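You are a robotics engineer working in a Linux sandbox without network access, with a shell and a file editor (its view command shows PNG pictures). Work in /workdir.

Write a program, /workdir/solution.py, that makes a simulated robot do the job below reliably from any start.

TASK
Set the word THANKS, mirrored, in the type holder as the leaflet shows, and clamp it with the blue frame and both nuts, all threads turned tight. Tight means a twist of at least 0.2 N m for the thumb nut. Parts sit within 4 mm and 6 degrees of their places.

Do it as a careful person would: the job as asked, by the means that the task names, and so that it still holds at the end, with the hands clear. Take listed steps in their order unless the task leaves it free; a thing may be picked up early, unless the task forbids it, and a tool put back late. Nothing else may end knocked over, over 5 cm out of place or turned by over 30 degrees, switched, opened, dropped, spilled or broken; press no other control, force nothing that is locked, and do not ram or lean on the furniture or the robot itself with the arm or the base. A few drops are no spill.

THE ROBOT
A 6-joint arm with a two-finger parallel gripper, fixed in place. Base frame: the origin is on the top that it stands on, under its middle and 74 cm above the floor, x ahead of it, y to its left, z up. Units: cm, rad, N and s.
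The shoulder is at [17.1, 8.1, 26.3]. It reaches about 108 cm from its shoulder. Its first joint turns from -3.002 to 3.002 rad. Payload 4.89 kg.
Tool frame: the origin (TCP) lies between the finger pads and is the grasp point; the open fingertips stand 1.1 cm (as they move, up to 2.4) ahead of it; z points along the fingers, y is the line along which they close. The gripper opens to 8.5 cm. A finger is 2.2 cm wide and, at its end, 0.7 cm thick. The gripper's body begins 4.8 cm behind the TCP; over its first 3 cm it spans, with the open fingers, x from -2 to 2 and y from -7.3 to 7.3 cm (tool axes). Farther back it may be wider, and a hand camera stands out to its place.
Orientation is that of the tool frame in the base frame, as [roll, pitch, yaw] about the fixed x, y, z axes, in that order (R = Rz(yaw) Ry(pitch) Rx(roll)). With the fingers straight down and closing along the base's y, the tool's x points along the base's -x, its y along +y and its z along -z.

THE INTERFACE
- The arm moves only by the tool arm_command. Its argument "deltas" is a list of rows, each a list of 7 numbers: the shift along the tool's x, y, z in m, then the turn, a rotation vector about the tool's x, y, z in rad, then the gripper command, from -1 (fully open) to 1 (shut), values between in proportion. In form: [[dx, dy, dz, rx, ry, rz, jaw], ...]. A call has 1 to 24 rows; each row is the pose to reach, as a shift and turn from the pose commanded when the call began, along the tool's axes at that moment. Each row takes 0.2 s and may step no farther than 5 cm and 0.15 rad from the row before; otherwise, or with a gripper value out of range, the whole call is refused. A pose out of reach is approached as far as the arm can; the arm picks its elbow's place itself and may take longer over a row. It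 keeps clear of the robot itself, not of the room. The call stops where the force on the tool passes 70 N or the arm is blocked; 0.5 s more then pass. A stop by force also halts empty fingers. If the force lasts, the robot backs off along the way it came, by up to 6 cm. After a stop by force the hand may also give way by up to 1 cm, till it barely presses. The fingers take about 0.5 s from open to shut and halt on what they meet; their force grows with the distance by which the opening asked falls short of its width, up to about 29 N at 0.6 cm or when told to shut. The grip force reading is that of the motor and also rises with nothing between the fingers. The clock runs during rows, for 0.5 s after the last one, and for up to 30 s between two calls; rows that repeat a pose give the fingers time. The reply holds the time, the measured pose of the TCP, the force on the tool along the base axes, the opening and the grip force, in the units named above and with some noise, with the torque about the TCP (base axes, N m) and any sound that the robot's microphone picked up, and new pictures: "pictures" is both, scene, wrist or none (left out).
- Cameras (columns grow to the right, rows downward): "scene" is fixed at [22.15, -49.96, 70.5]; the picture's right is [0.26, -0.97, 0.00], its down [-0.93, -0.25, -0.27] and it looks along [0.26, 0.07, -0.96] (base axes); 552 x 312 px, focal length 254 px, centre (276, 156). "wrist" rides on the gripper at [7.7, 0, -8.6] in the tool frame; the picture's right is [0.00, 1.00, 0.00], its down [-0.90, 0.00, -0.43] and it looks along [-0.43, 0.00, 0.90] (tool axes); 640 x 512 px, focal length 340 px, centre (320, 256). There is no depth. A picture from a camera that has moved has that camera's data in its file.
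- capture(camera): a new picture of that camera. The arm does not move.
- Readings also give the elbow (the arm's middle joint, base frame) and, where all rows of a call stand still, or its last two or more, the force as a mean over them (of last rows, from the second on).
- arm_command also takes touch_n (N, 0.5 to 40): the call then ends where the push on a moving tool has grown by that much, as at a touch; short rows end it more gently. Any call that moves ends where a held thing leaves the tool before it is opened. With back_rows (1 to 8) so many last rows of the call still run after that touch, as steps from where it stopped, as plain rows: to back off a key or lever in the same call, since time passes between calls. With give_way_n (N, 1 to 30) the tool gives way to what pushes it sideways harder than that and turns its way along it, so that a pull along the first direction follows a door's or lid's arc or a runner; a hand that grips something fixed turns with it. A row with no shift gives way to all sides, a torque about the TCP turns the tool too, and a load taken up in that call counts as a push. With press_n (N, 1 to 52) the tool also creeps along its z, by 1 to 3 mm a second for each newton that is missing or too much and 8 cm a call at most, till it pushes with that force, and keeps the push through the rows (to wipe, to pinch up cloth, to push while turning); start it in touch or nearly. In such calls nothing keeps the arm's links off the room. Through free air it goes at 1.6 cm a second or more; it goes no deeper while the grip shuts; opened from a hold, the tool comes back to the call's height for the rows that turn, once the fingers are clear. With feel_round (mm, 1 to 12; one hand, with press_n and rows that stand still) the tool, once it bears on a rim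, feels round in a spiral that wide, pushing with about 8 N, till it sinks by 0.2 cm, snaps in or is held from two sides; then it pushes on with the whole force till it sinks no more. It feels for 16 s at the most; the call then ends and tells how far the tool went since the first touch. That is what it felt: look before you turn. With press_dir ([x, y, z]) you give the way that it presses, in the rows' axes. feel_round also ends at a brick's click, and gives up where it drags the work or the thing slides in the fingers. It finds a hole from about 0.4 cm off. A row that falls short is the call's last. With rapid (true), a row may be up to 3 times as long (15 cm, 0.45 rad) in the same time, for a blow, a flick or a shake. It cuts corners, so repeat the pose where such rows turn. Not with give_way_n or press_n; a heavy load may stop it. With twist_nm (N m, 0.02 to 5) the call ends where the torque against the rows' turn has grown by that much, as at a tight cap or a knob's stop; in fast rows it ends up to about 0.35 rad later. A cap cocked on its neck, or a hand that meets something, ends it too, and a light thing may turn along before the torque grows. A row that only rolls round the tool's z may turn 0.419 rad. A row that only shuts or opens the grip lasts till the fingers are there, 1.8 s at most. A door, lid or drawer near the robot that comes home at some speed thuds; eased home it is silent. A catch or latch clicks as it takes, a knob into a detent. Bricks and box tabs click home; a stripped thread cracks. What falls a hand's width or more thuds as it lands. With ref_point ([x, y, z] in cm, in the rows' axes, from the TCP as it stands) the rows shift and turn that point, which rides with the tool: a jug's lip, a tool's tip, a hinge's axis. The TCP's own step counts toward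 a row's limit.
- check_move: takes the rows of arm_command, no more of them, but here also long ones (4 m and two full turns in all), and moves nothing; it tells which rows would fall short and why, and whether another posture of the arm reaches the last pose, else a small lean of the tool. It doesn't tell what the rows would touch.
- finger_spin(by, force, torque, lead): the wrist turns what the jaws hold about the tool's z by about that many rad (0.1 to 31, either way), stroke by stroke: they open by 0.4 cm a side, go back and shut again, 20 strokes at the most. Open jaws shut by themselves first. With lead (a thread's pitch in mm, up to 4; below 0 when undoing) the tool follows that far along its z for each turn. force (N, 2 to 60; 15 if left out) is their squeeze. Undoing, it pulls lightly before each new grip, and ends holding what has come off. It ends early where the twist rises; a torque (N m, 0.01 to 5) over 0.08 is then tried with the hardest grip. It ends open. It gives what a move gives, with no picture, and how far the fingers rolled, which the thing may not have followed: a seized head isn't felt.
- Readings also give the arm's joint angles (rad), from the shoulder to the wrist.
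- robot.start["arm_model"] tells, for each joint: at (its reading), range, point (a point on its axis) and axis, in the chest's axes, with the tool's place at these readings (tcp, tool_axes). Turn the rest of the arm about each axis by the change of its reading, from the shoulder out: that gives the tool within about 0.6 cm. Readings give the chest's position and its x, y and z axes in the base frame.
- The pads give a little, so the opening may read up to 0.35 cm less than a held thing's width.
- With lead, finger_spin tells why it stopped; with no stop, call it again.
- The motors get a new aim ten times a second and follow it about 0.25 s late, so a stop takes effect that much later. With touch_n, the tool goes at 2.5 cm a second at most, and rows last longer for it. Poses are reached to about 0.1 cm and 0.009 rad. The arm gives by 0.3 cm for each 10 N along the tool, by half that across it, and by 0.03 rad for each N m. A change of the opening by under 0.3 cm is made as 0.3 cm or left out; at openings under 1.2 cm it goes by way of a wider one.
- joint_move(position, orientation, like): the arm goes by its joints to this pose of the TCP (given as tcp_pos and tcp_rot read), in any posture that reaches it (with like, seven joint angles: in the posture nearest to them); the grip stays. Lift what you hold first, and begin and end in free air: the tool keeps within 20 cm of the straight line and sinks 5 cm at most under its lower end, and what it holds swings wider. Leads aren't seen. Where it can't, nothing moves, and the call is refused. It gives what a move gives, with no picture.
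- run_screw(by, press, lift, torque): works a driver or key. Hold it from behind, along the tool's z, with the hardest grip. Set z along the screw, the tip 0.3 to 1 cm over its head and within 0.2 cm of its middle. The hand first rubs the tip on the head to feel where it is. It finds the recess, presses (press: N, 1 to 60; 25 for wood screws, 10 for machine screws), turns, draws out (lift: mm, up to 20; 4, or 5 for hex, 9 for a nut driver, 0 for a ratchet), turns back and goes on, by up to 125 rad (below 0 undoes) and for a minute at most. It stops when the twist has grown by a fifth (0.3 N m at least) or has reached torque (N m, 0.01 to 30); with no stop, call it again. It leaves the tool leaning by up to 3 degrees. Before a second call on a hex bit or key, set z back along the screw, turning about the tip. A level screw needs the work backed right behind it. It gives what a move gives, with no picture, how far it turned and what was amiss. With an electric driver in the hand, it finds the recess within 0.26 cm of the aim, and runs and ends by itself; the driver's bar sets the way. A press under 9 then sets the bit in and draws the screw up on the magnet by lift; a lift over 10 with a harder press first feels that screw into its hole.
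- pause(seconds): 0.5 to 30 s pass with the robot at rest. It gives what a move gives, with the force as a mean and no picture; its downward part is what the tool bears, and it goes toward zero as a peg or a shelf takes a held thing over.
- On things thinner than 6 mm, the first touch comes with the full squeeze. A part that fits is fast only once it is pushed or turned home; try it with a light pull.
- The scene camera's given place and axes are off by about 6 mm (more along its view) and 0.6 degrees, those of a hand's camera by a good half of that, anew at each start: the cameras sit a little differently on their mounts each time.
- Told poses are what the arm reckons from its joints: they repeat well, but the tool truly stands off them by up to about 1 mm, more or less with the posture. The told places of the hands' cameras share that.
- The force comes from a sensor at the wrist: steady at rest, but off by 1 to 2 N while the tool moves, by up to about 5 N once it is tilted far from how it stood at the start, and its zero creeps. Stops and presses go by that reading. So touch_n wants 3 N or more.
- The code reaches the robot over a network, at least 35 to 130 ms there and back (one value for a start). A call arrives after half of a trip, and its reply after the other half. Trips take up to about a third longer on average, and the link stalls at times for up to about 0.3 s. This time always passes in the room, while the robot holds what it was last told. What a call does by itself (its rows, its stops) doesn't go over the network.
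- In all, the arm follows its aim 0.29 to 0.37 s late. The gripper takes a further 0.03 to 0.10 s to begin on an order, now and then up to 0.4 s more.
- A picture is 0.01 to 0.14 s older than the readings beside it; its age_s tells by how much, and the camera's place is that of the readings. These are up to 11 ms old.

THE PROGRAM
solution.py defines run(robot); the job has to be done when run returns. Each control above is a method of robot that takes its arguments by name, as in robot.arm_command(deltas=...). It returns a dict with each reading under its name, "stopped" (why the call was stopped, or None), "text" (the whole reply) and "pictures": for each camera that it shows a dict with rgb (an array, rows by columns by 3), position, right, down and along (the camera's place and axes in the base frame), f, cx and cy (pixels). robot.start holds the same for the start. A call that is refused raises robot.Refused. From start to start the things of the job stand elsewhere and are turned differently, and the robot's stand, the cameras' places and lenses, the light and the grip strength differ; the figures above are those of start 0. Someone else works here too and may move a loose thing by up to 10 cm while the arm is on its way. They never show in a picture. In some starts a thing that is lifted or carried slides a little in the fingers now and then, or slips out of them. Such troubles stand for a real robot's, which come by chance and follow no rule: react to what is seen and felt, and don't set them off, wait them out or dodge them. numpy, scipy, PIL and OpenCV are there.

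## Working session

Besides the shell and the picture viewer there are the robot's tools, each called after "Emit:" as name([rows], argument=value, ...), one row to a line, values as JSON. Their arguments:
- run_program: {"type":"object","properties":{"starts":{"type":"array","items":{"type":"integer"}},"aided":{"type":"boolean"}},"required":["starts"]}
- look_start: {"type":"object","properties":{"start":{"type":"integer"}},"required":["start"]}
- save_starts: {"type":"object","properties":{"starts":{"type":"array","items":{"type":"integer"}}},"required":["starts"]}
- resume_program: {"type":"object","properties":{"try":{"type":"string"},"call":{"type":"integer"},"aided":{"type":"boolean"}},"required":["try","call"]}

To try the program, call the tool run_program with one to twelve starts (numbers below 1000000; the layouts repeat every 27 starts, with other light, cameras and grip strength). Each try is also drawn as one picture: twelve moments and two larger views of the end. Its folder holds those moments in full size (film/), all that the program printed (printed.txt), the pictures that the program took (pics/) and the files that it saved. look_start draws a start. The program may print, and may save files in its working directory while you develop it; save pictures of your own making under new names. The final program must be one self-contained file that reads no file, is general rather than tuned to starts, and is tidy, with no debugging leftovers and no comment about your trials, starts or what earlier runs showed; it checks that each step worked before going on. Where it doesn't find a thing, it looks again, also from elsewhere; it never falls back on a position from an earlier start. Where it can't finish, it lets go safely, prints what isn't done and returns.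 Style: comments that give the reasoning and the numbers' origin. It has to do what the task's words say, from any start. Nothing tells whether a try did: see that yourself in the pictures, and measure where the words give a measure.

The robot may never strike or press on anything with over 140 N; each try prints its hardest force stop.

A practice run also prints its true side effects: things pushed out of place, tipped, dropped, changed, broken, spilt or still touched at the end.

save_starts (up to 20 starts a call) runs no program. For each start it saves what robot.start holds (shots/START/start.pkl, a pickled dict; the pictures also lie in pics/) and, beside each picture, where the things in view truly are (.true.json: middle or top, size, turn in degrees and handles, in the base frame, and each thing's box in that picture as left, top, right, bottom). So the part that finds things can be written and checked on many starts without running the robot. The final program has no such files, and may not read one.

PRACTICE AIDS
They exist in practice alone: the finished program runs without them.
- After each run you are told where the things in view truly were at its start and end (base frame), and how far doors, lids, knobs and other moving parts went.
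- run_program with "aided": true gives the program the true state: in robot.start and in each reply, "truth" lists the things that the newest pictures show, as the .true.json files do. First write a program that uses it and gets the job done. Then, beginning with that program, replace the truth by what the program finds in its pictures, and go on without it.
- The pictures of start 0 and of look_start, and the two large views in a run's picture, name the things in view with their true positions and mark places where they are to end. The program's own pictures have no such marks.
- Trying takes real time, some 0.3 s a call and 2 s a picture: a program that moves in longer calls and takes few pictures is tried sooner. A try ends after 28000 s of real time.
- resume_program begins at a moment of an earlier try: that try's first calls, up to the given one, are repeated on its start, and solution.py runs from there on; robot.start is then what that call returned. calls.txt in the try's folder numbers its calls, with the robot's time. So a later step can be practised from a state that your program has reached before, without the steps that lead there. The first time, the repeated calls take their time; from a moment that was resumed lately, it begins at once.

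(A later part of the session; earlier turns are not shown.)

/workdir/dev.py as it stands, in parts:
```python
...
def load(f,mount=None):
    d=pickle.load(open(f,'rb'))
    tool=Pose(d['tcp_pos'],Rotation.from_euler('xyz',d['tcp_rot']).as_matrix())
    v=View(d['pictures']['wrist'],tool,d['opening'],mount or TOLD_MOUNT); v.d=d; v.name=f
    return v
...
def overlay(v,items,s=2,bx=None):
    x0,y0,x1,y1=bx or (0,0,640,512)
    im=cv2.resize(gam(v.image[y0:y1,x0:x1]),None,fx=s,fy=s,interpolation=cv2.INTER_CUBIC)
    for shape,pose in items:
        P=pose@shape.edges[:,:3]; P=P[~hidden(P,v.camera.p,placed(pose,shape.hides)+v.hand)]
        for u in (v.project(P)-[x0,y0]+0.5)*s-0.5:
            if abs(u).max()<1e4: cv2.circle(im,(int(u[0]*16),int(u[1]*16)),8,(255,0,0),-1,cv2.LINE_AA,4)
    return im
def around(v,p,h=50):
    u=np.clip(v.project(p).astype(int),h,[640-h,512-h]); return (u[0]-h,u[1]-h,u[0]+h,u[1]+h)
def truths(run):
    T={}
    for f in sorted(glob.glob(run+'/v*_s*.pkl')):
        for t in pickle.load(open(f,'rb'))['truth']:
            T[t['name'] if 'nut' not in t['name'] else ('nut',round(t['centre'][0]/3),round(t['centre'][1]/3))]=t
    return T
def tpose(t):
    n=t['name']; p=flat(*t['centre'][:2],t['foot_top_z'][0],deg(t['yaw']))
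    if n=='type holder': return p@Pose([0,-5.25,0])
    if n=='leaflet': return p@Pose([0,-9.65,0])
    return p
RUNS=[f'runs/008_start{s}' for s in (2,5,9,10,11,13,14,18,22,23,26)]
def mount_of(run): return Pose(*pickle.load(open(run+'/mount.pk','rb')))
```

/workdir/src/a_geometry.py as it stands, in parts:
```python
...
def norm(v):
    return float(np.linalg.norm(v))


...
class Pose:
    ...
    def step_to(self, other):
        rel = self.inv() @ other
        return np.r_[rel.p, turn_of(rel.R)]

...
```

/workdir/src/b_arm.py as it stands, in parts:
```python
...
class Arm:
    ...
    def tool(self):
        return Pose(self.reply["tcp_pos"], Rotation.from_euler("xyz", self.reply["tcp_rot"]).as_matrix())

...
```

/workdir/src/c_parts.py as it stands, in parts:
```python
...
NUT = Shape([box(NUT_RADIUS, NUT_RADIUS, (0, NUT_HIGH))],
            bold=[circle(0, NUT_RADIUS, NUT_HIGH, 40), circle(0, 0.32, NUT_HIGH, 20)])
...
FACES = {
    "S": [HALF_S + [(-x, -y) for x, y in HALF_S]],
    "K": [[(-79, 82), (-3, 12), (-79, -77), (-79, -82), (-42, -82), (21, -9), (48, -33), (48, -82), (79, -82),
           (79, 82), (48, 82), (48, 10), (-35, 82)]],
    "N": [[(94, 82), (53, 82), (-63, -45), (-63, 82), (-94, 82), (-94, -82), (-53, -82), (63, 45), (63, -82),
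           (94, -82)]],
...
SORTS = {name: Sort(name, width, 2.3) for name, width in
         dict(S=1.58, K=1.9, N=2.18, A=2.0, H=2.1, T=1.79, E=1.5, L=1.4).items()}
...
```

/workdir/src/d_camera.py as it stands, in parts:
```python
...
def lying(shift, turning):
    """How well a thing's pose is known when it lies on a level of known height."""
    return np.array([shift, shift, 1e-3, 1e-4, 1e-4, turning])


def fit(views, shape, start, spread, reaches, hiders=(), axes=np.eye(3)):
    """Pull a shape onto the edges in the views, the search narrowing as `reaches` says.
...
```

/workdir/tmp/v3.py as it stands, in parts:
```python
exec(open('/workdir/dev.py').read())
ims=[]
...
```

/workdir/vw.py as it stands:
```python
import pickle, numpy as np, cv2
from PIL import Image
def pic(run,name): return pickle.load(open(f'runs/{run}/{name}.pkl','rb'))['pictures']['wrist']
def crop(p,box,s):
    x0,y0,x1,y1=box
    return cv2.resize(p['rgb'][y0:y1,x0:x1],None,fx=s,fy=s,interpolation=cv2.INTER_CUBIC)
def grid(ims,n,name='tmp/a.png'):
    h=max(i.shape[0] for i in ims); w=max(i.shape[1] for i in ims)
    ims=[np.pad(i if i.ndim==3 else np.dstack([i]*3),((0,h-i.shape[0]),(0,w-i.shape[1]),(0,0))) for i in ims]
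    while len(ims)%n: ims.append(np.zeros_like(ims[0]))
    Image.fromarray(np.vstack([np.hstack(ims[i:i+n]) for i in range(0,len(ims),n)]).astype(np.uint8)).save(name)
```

View /workdir/tmp/a.png

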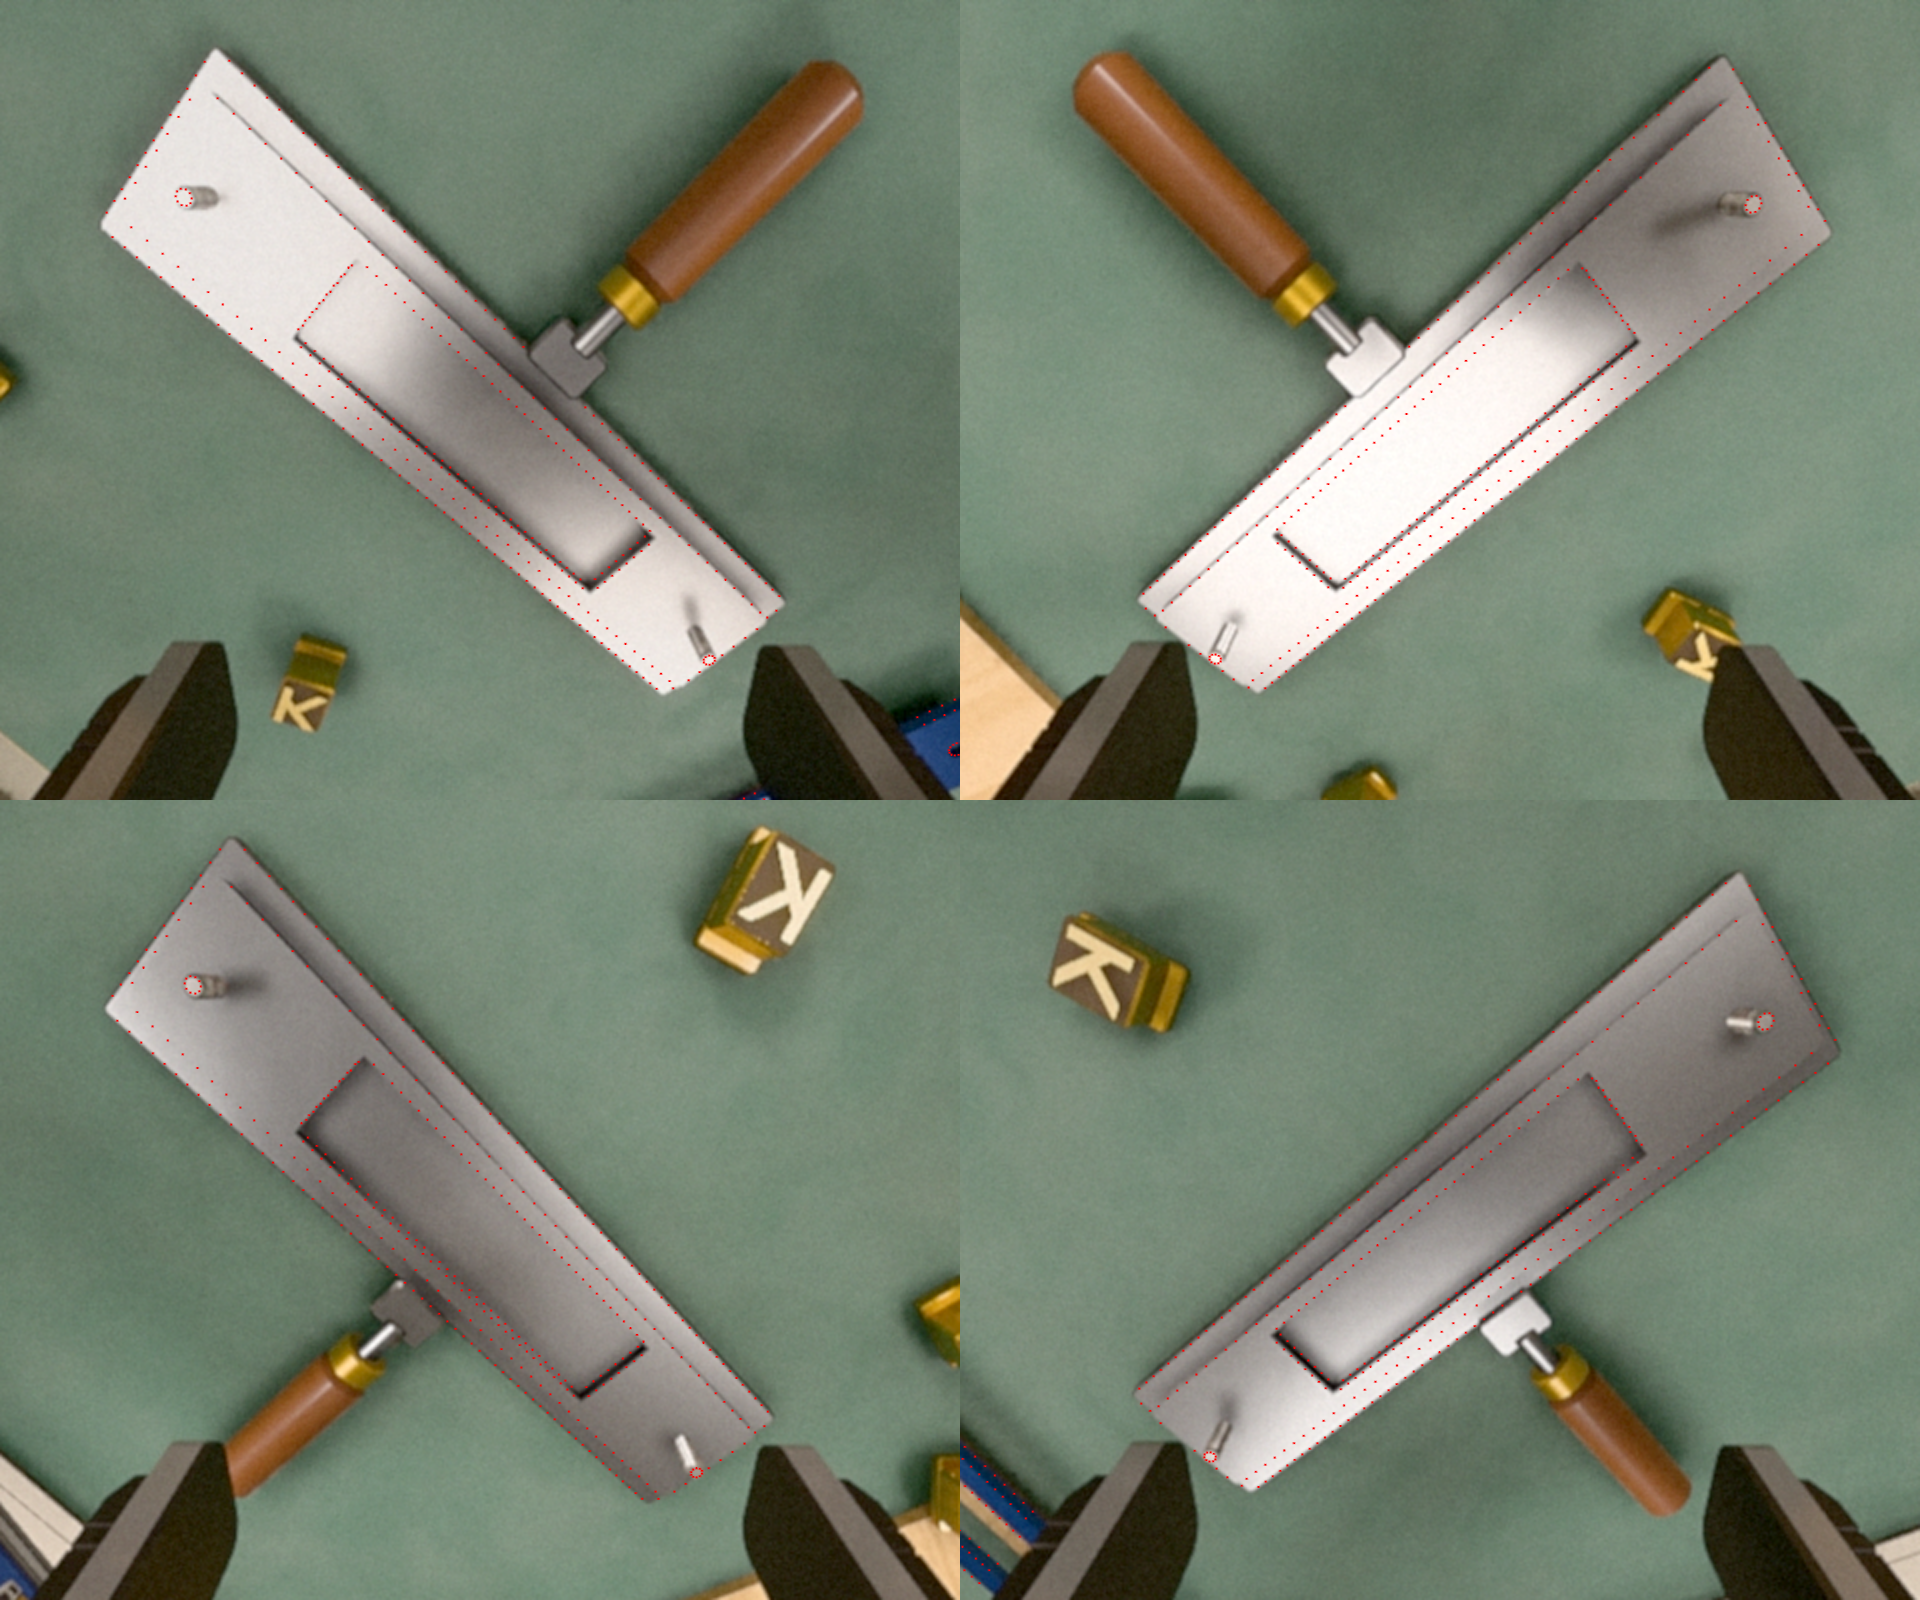

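```bash
cd /workdir && cat > tmp/v4.py <<'E'
exec(open('/workdir/dev.py').read())
ims=[]
for run in RUNS:
    T=truths(run); m=mount_of(run)
    for f in sorted(glob.glob(run+'/v*_p*.pkl')):
        tag=f.split('_p')[-1][:-5]
        if tag=='nut': continue
        v=load(f,m)
        t=[t for t in v.d['truth'] if t['name'].split()[-1]==tag]
        if not t: continue
        t=t[0]
        if t['tilt']>0 or tag=='spacer':
            b=around(v,t['centre'],45)
            im=overlay(v,[],3,b); cv2.putText(im,run[-2:]+' '+tag+' '+str(t['tilt']),(4,16),0,0.55,(255,0,0),2); ims.append(im)
grid(ims,7)
E
python tmp/v4.py
```

```text
(no output)
```

View /workdir/tmp/a.png

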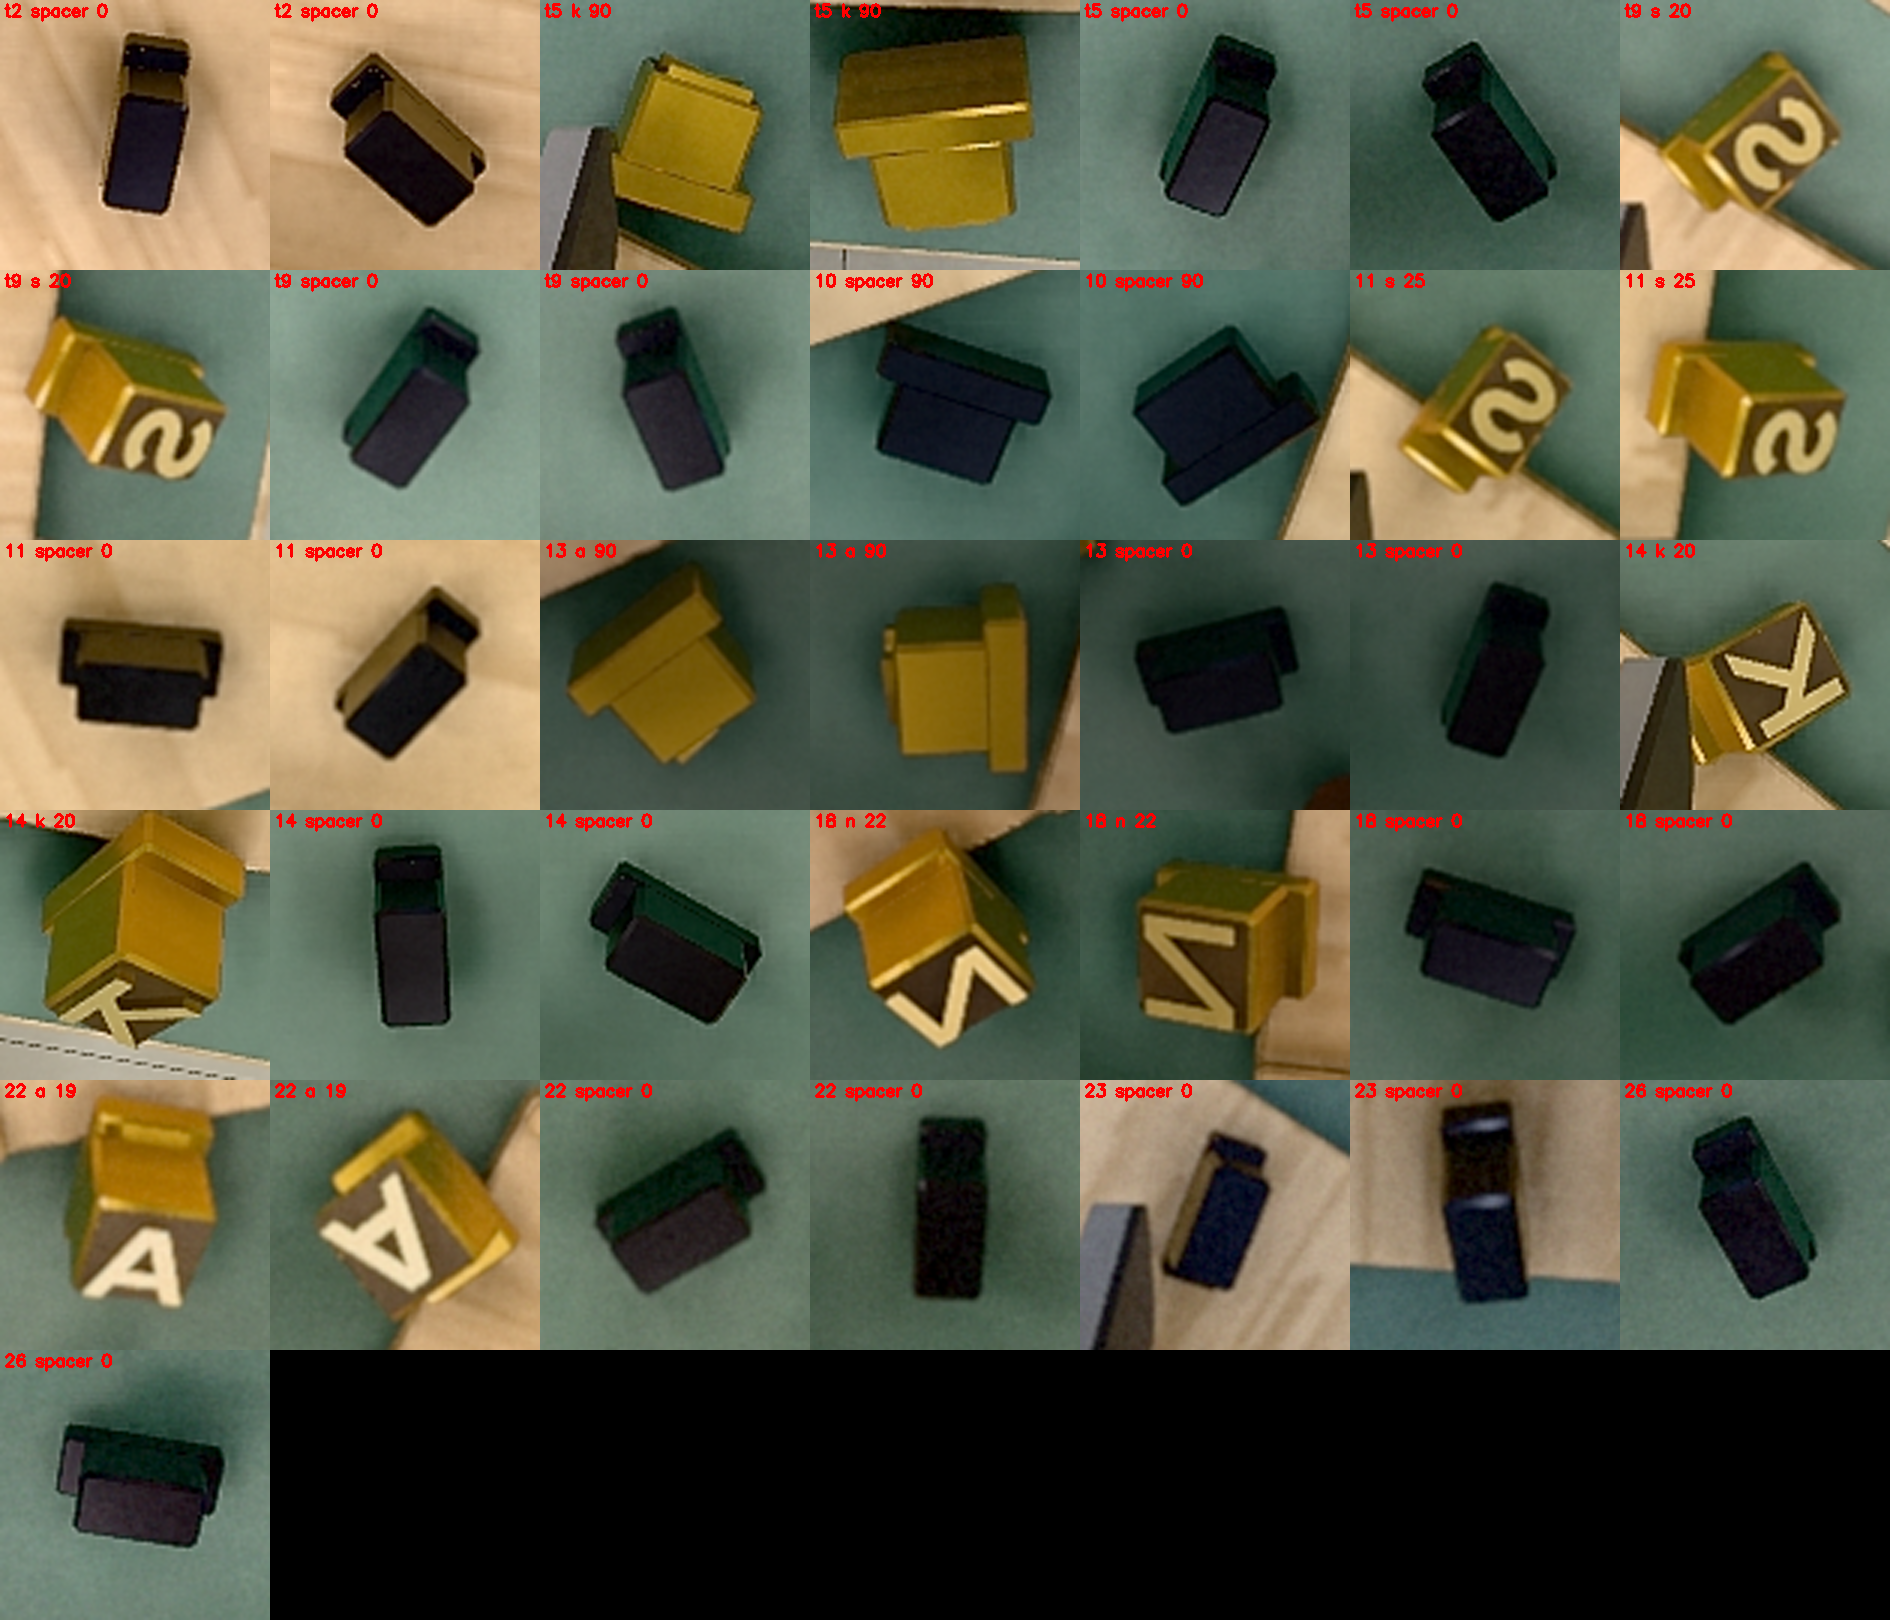

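```bash
cd /workdir && cat > tmp/v5.py <<'E'
exec(open('/workdir/dev.py').read())
for n,F in FACES.items():
    print(n,[np.sign(cv2.contourArea(np.array(l,np.float32),True)) for l in F],end=' ')
print()
ims=[]
for run in RUNS:
    T=truths(run); m=mount_of(run)
    for f in sorted(glob.glob(run+'/v*_p*.pkl')):
        tag=f.split('_p')[-1][:-5]
        v=load(f,m)
        t=[t for t in v.d['truth'] if t['name'].split()[-1]==tag]
        if not t: continue
        t=min(t,key=lambda t:norm(np.array(t['centre'])-v.tool.p))
        if t['tilt']>0: continue
        sh=NUT if tag=='nut' else SORTS[tag if tag=='spacer' else tag.upper()]
        p0=tpose(t)
        p,q=fit([v],sh,p0,lying(0.3,0.1),(6,4,3,2))
        d=p0.step_to(p)
        print(run[-2:],tag,np.round(p.p-p0.p,2)[:2],round(np.degrees(d[5]),1),round(q,2),end=' | ')
        im=overlay(v,[(sh,p)],3,around(v,t['centre'],38)); ims.append(im)
    print()
grid(ims[:48],8)
E
python tmp/v5.py
```

```text
S [np.float64(1.0)] K [np.float64(1.0)] N [np.float64(1.0)] A [np.float64(1.0), np.float64(-1.0)] H [np.float64(1.0)] T [np.float64(1.0)] E [np.float64(1.0)] L [np.float64(1.0)] 
t2 spacer [-0.15 -0.05] 1.0 0.73 | t2 spacer [-0.15 -0.06] -0.2 0.69 | t2 h [-0.16 -0.03] -0.1 0.91 | t2 h [-0.17 -0.05] -0.3 0.91 | t2 t [-0.11  0.02] -0.3 0.96 | t2 t [-0.09 -0.01] -0.5 0.93 | t2 s [-0.1  -0.02] -0.8 0.95 | t2 s [-0.12 -0.03] 0.4 0.98 | t2 nut [-0.04 -0.12] -0.0 0.87 | t2 nut [-0.08 -0.1 ] 0.0 0.94 | 
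t5 spacer [ 0.02 -0.08] 1.5 0.72 | t5 spacer [-0.01 -0.09] -1.6 0.69 | t5 s [-0.05 -0.05] 0.7 0.96 | t5 s [-0.07 -0.07] 0.5 0.97 | t5 n [-0.06 -0.02] -1.1 0.92 | t5 n [-0.05 -0.03] -0.5 0.91 | t5 nut [ 0.02 -0.08] 0.0 0.86 | t5 nut [ 0.02 -0.09] 0.0 0.95 | 
t9 spacer [-0.02 -0.02] 1.6 0.6 | t9 spacer [-0.07  0.05] -1.2 0.68 | t9 t [-0.   -0.05] -0.4 0.97 | t9 t [0.03 0.03] 0.6 0.97 | t9 h [ 0.01 -0.01] 0.9 0.85 | t9 h [-0.01 -0.  ] -0.8 0.92 | t9 nut [-0.02  0.02] -0.0 0.91 | t9 nut [-0.01 -0.01] -0.0 0.91 | 
10 t [-0.06  0.04] 0.3 0.97 | 10 t [-0.06  0.04] -0.3 0.96 | 10 h [-0.09  0.1 ] 0.3 0.91 | 10 h [-0.06  0.12] 0.8 0.89 | 10 s [0.   0.13] -0.5 0.93 | 10 s [-0.    0.12] 0.5 0.95 | 10 nut [-0.05  0.11] 0.0 0.92 | 10 nut [-0.04  0.11] 0.0 0.92 | 
11 spacer [-0.05 -0.02] 0.0 0.76 | 11 spacer [-0.06  0.01] 2.0 0.64 | 11 t [-0.05  0.01] -0.1 0.94 | 11 t [-0.06  0.03] -0.9 0.93 | 11 h [-0.1   0.04] 0.3 0.96 | 11 h [-0.08 -0.01] 0.8 0.9 | 11 nut [-0.01 -0.05] -0.0 0.92 | 11 nut [ 0.02 -0.03] 0.0 0.91 | 
13 spacer [ 0.01 -0.13] -0.1 0.6 | 13 spacer [-0.01 -0.09] 1.1 0.65 | 13 h [-0.02 -0.1 ] -1.2 0.9 | 13 h [-0.   -0.09] -1.1 0.85 | 13 t [ 0.06 -0.05] -1.4 0.95 | 13 t [ 0.06 -0.05] 0.0 0.94 | 13 nut [ 0.  -0.1] -0.0 0.94 | 13 nut [ 0.01 -0.06] -0.0 0.87 | 
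14 spacer [-0.06  0.02] -0.1 0.91 | 14 spacer [-0.03  0.05] 0.7 0.72 | 14 n [-0.03 -0.02] -0.1 0.95 | 14 n [0.03 0.02] -0.4 0.91 | 14 t [0.03 0.04] 0.9 0.9 | 14 t [0.03 0.02] -0.3 0.96 | 14 nut [-0.01 -0.  ] -0.0 0.94 | 14 nut [-0.02 -0.01] -0.0 0.94 | 
18 spacer [-0.05 -0.08] 0.4 0.66 | 18 spacer [-0.01 -0.05] -0.3 0.58 | 18 k [-0.03  0.01] 0.4 0.96 | 18 k [0.01 0.02] 0.7 0.91 | 18 t [ 0.03 -0.01] -1.0 0.98 | 18 t [ 0.04 -0.02] -0.7 0.97 | 18 nut [-0.01 -0.02] -0.0 0.93 | 18 nut [0.02 0.01] 0.0 0.94 | 
22 spacer [-0.04 -0.02] -2.2 0.57 | 22 spacer [-0.01 -0.02] 0.5 0.8 | 22 s [-0.1  -0.05] -0.1 0.83 | 22 s [-0.09 -0.03] -2.5 0.86 | 22 t [ 0.02 -0.05] 0.9 0.95 | 22 t [ 0.02 -0.06] -0.6 0.92 | 22 nut [-0.04 -0.03] 0.0 0.84 | 22 nut [-0.01 -0.04] 0.0 0.88 | 
23 spacer [0.02 0.01] -2.1 0.58 | 23 spacer [-0.01  0.03] -2.4 0.58 | 23 t [-0.07 -0.02] 0.5 0.95 | 23 t [0.01 0.01] 1.1 0.96 | 23 h [-0.06  0.03] -0.0 0.88 | 23 h [-0.01 -0.02] -0.0 0.89 | 23 s [-0.03 -0.02] 0.9 0.88 | 23 s [-0.03 -0.04] 0.1 0.81 | 23 nut [0.01 0.01] -0.0 0.88 | 
26 spacer [ 0.02 -0.05] -0.7 0.71 | 26 spacer [ 0.02 -0.01] 1.2 0.78 | 26 t [-0.05 -0.01] 0.0 0.92 | 26 t [-0.03  0.03] 0.0 0.97 | 26 h [-0.04  0.03] 0.8 0.95 | 26 h [-0.02  0.04] -0.0 0.94 | 26 s [0.05 0.05] 0.5 0.96 | 26 s [0.06 0.01] -0.1 0.96 | 26 nut [-0.01  0.06] 0.0 0.96 | 26 nut [-0.02  0.06] 0.0 0.95 | 
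```

View /workdir/tmp/a.png

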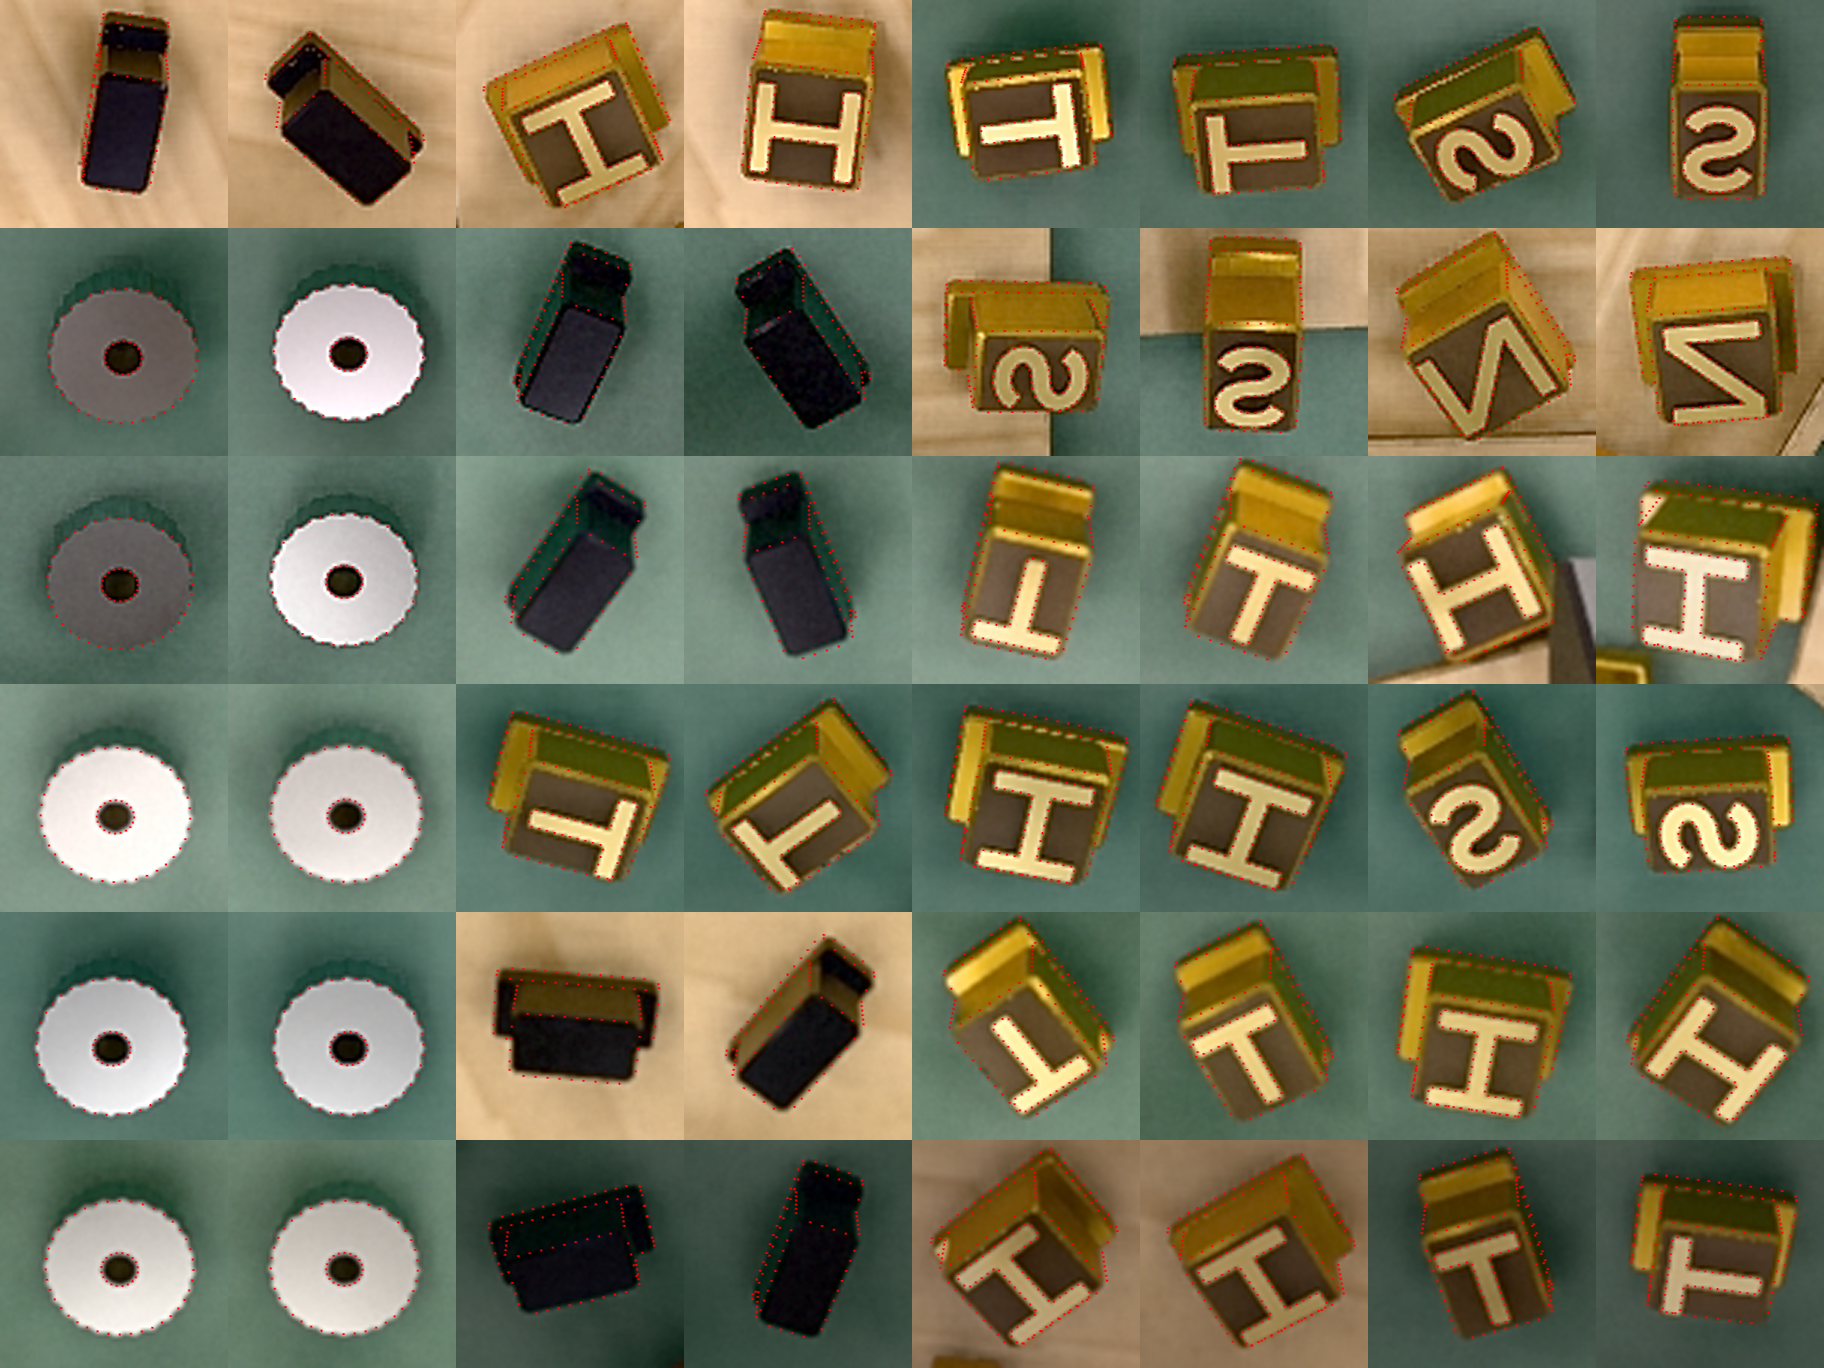

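```bash
cd /workdir && cat > tmp/v6.py <<'E'
exec(open('/workdir/dev.py').read())
for run in RUNS:
    T=truths(run)
    print(run[-2:],[(k,t['centre'][:2],t['size'],t['foot_top_z'][1]) for k,t in T.items() if isinstance(k,str) and not any(w in k for w in ('letter','spacer','frame','holder','leaflet','board'))],[t['centre'][:2] for k,t in T.items() if not isinstance(k,str)])
E
python tmp/v6.py; ls start0/pics; cat start0/pics/000_scene.json
```

```text
t2 [('nesting box lid', [34.0, 3.5], [13.5, 6.0, 1.4], 1.4), ('nesting box', [26.0, 5.5], [8.0, 2.0, 2.3], 2.3)] [[32.1, -37.6], [35.5, -26.2]]
t5 [('nesting box lid', [34.0, 8.5], [13.5, 6.0, 1.4], 1.4), ('nesting box', [26.0, 10.5], [8.0, 2.0, 2.3], 2.3)] [[48.0, -26.7], [36.0, -24.5]]
t9 [('nesting box lid', [26.5, -1.0], [11.1, 4.4, 1.4], 1.4)] [[40.5, -50.3], [47.1, -53.1]]
10 [('nesting box lid', [39.0, 13.5], [13.5, 6.0, 1.4], 1.4)] [[40.5, -41.2], [41.0, -18.7]]
11 [('nesting box lid', [26.5, -1.0], [11.1, 4.4, 1.4], 1.4)] [[41.5, -34.1], [31.1, -20.6]]
13 [] [[29.2, -6.5], [40.9, 0.5]]
14 [('nesting box lid', [39.0, 13.5], [13.5, 6.0, 1.4], 1.4)] [[48.8, -53.1], [48.9, -23.1]]
18 [('nesting box lid', [26.5, -1.0], [11.1, 4.4, 1.4], 1.4)] [[20.9, -19.2], [30.7, -22.3]]
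22 [('nesting box lid', [31.5, 4.0], [11.1, 4.4, 1.4], 1.4)] [[47.6, -17.4], [50.5, -41.9]]
23 [('nesting box lid', [34.0, 3.5], [13.5, 6.0, 1.4], 1.4), ('nesting box', [26.0, 5.5], [8.0, 2.0, 2.3], 2.3)] [[3.3, -41.0], [47.6, -61.1]]
26 [('nesting box lid', [26.5, 4.0], [11.1, 4.4, 1.4], 1.4)] [[46.4, -16.7], [41.3, -30.5]]
000_scene.json
000_scene.png
000_wrist.json
000_wrist.png
{"position": [22.15, -49.96, 70.5], "right": [0.2579, -0.9662, 0.0], "down": [-0.9308, -0.2484, -0.2681], "along": [0.2591, 0.0691, -0.9634], "f": 254.0, "cx": 276.0, "cy": 156.0, "age_s": 0.115}
```

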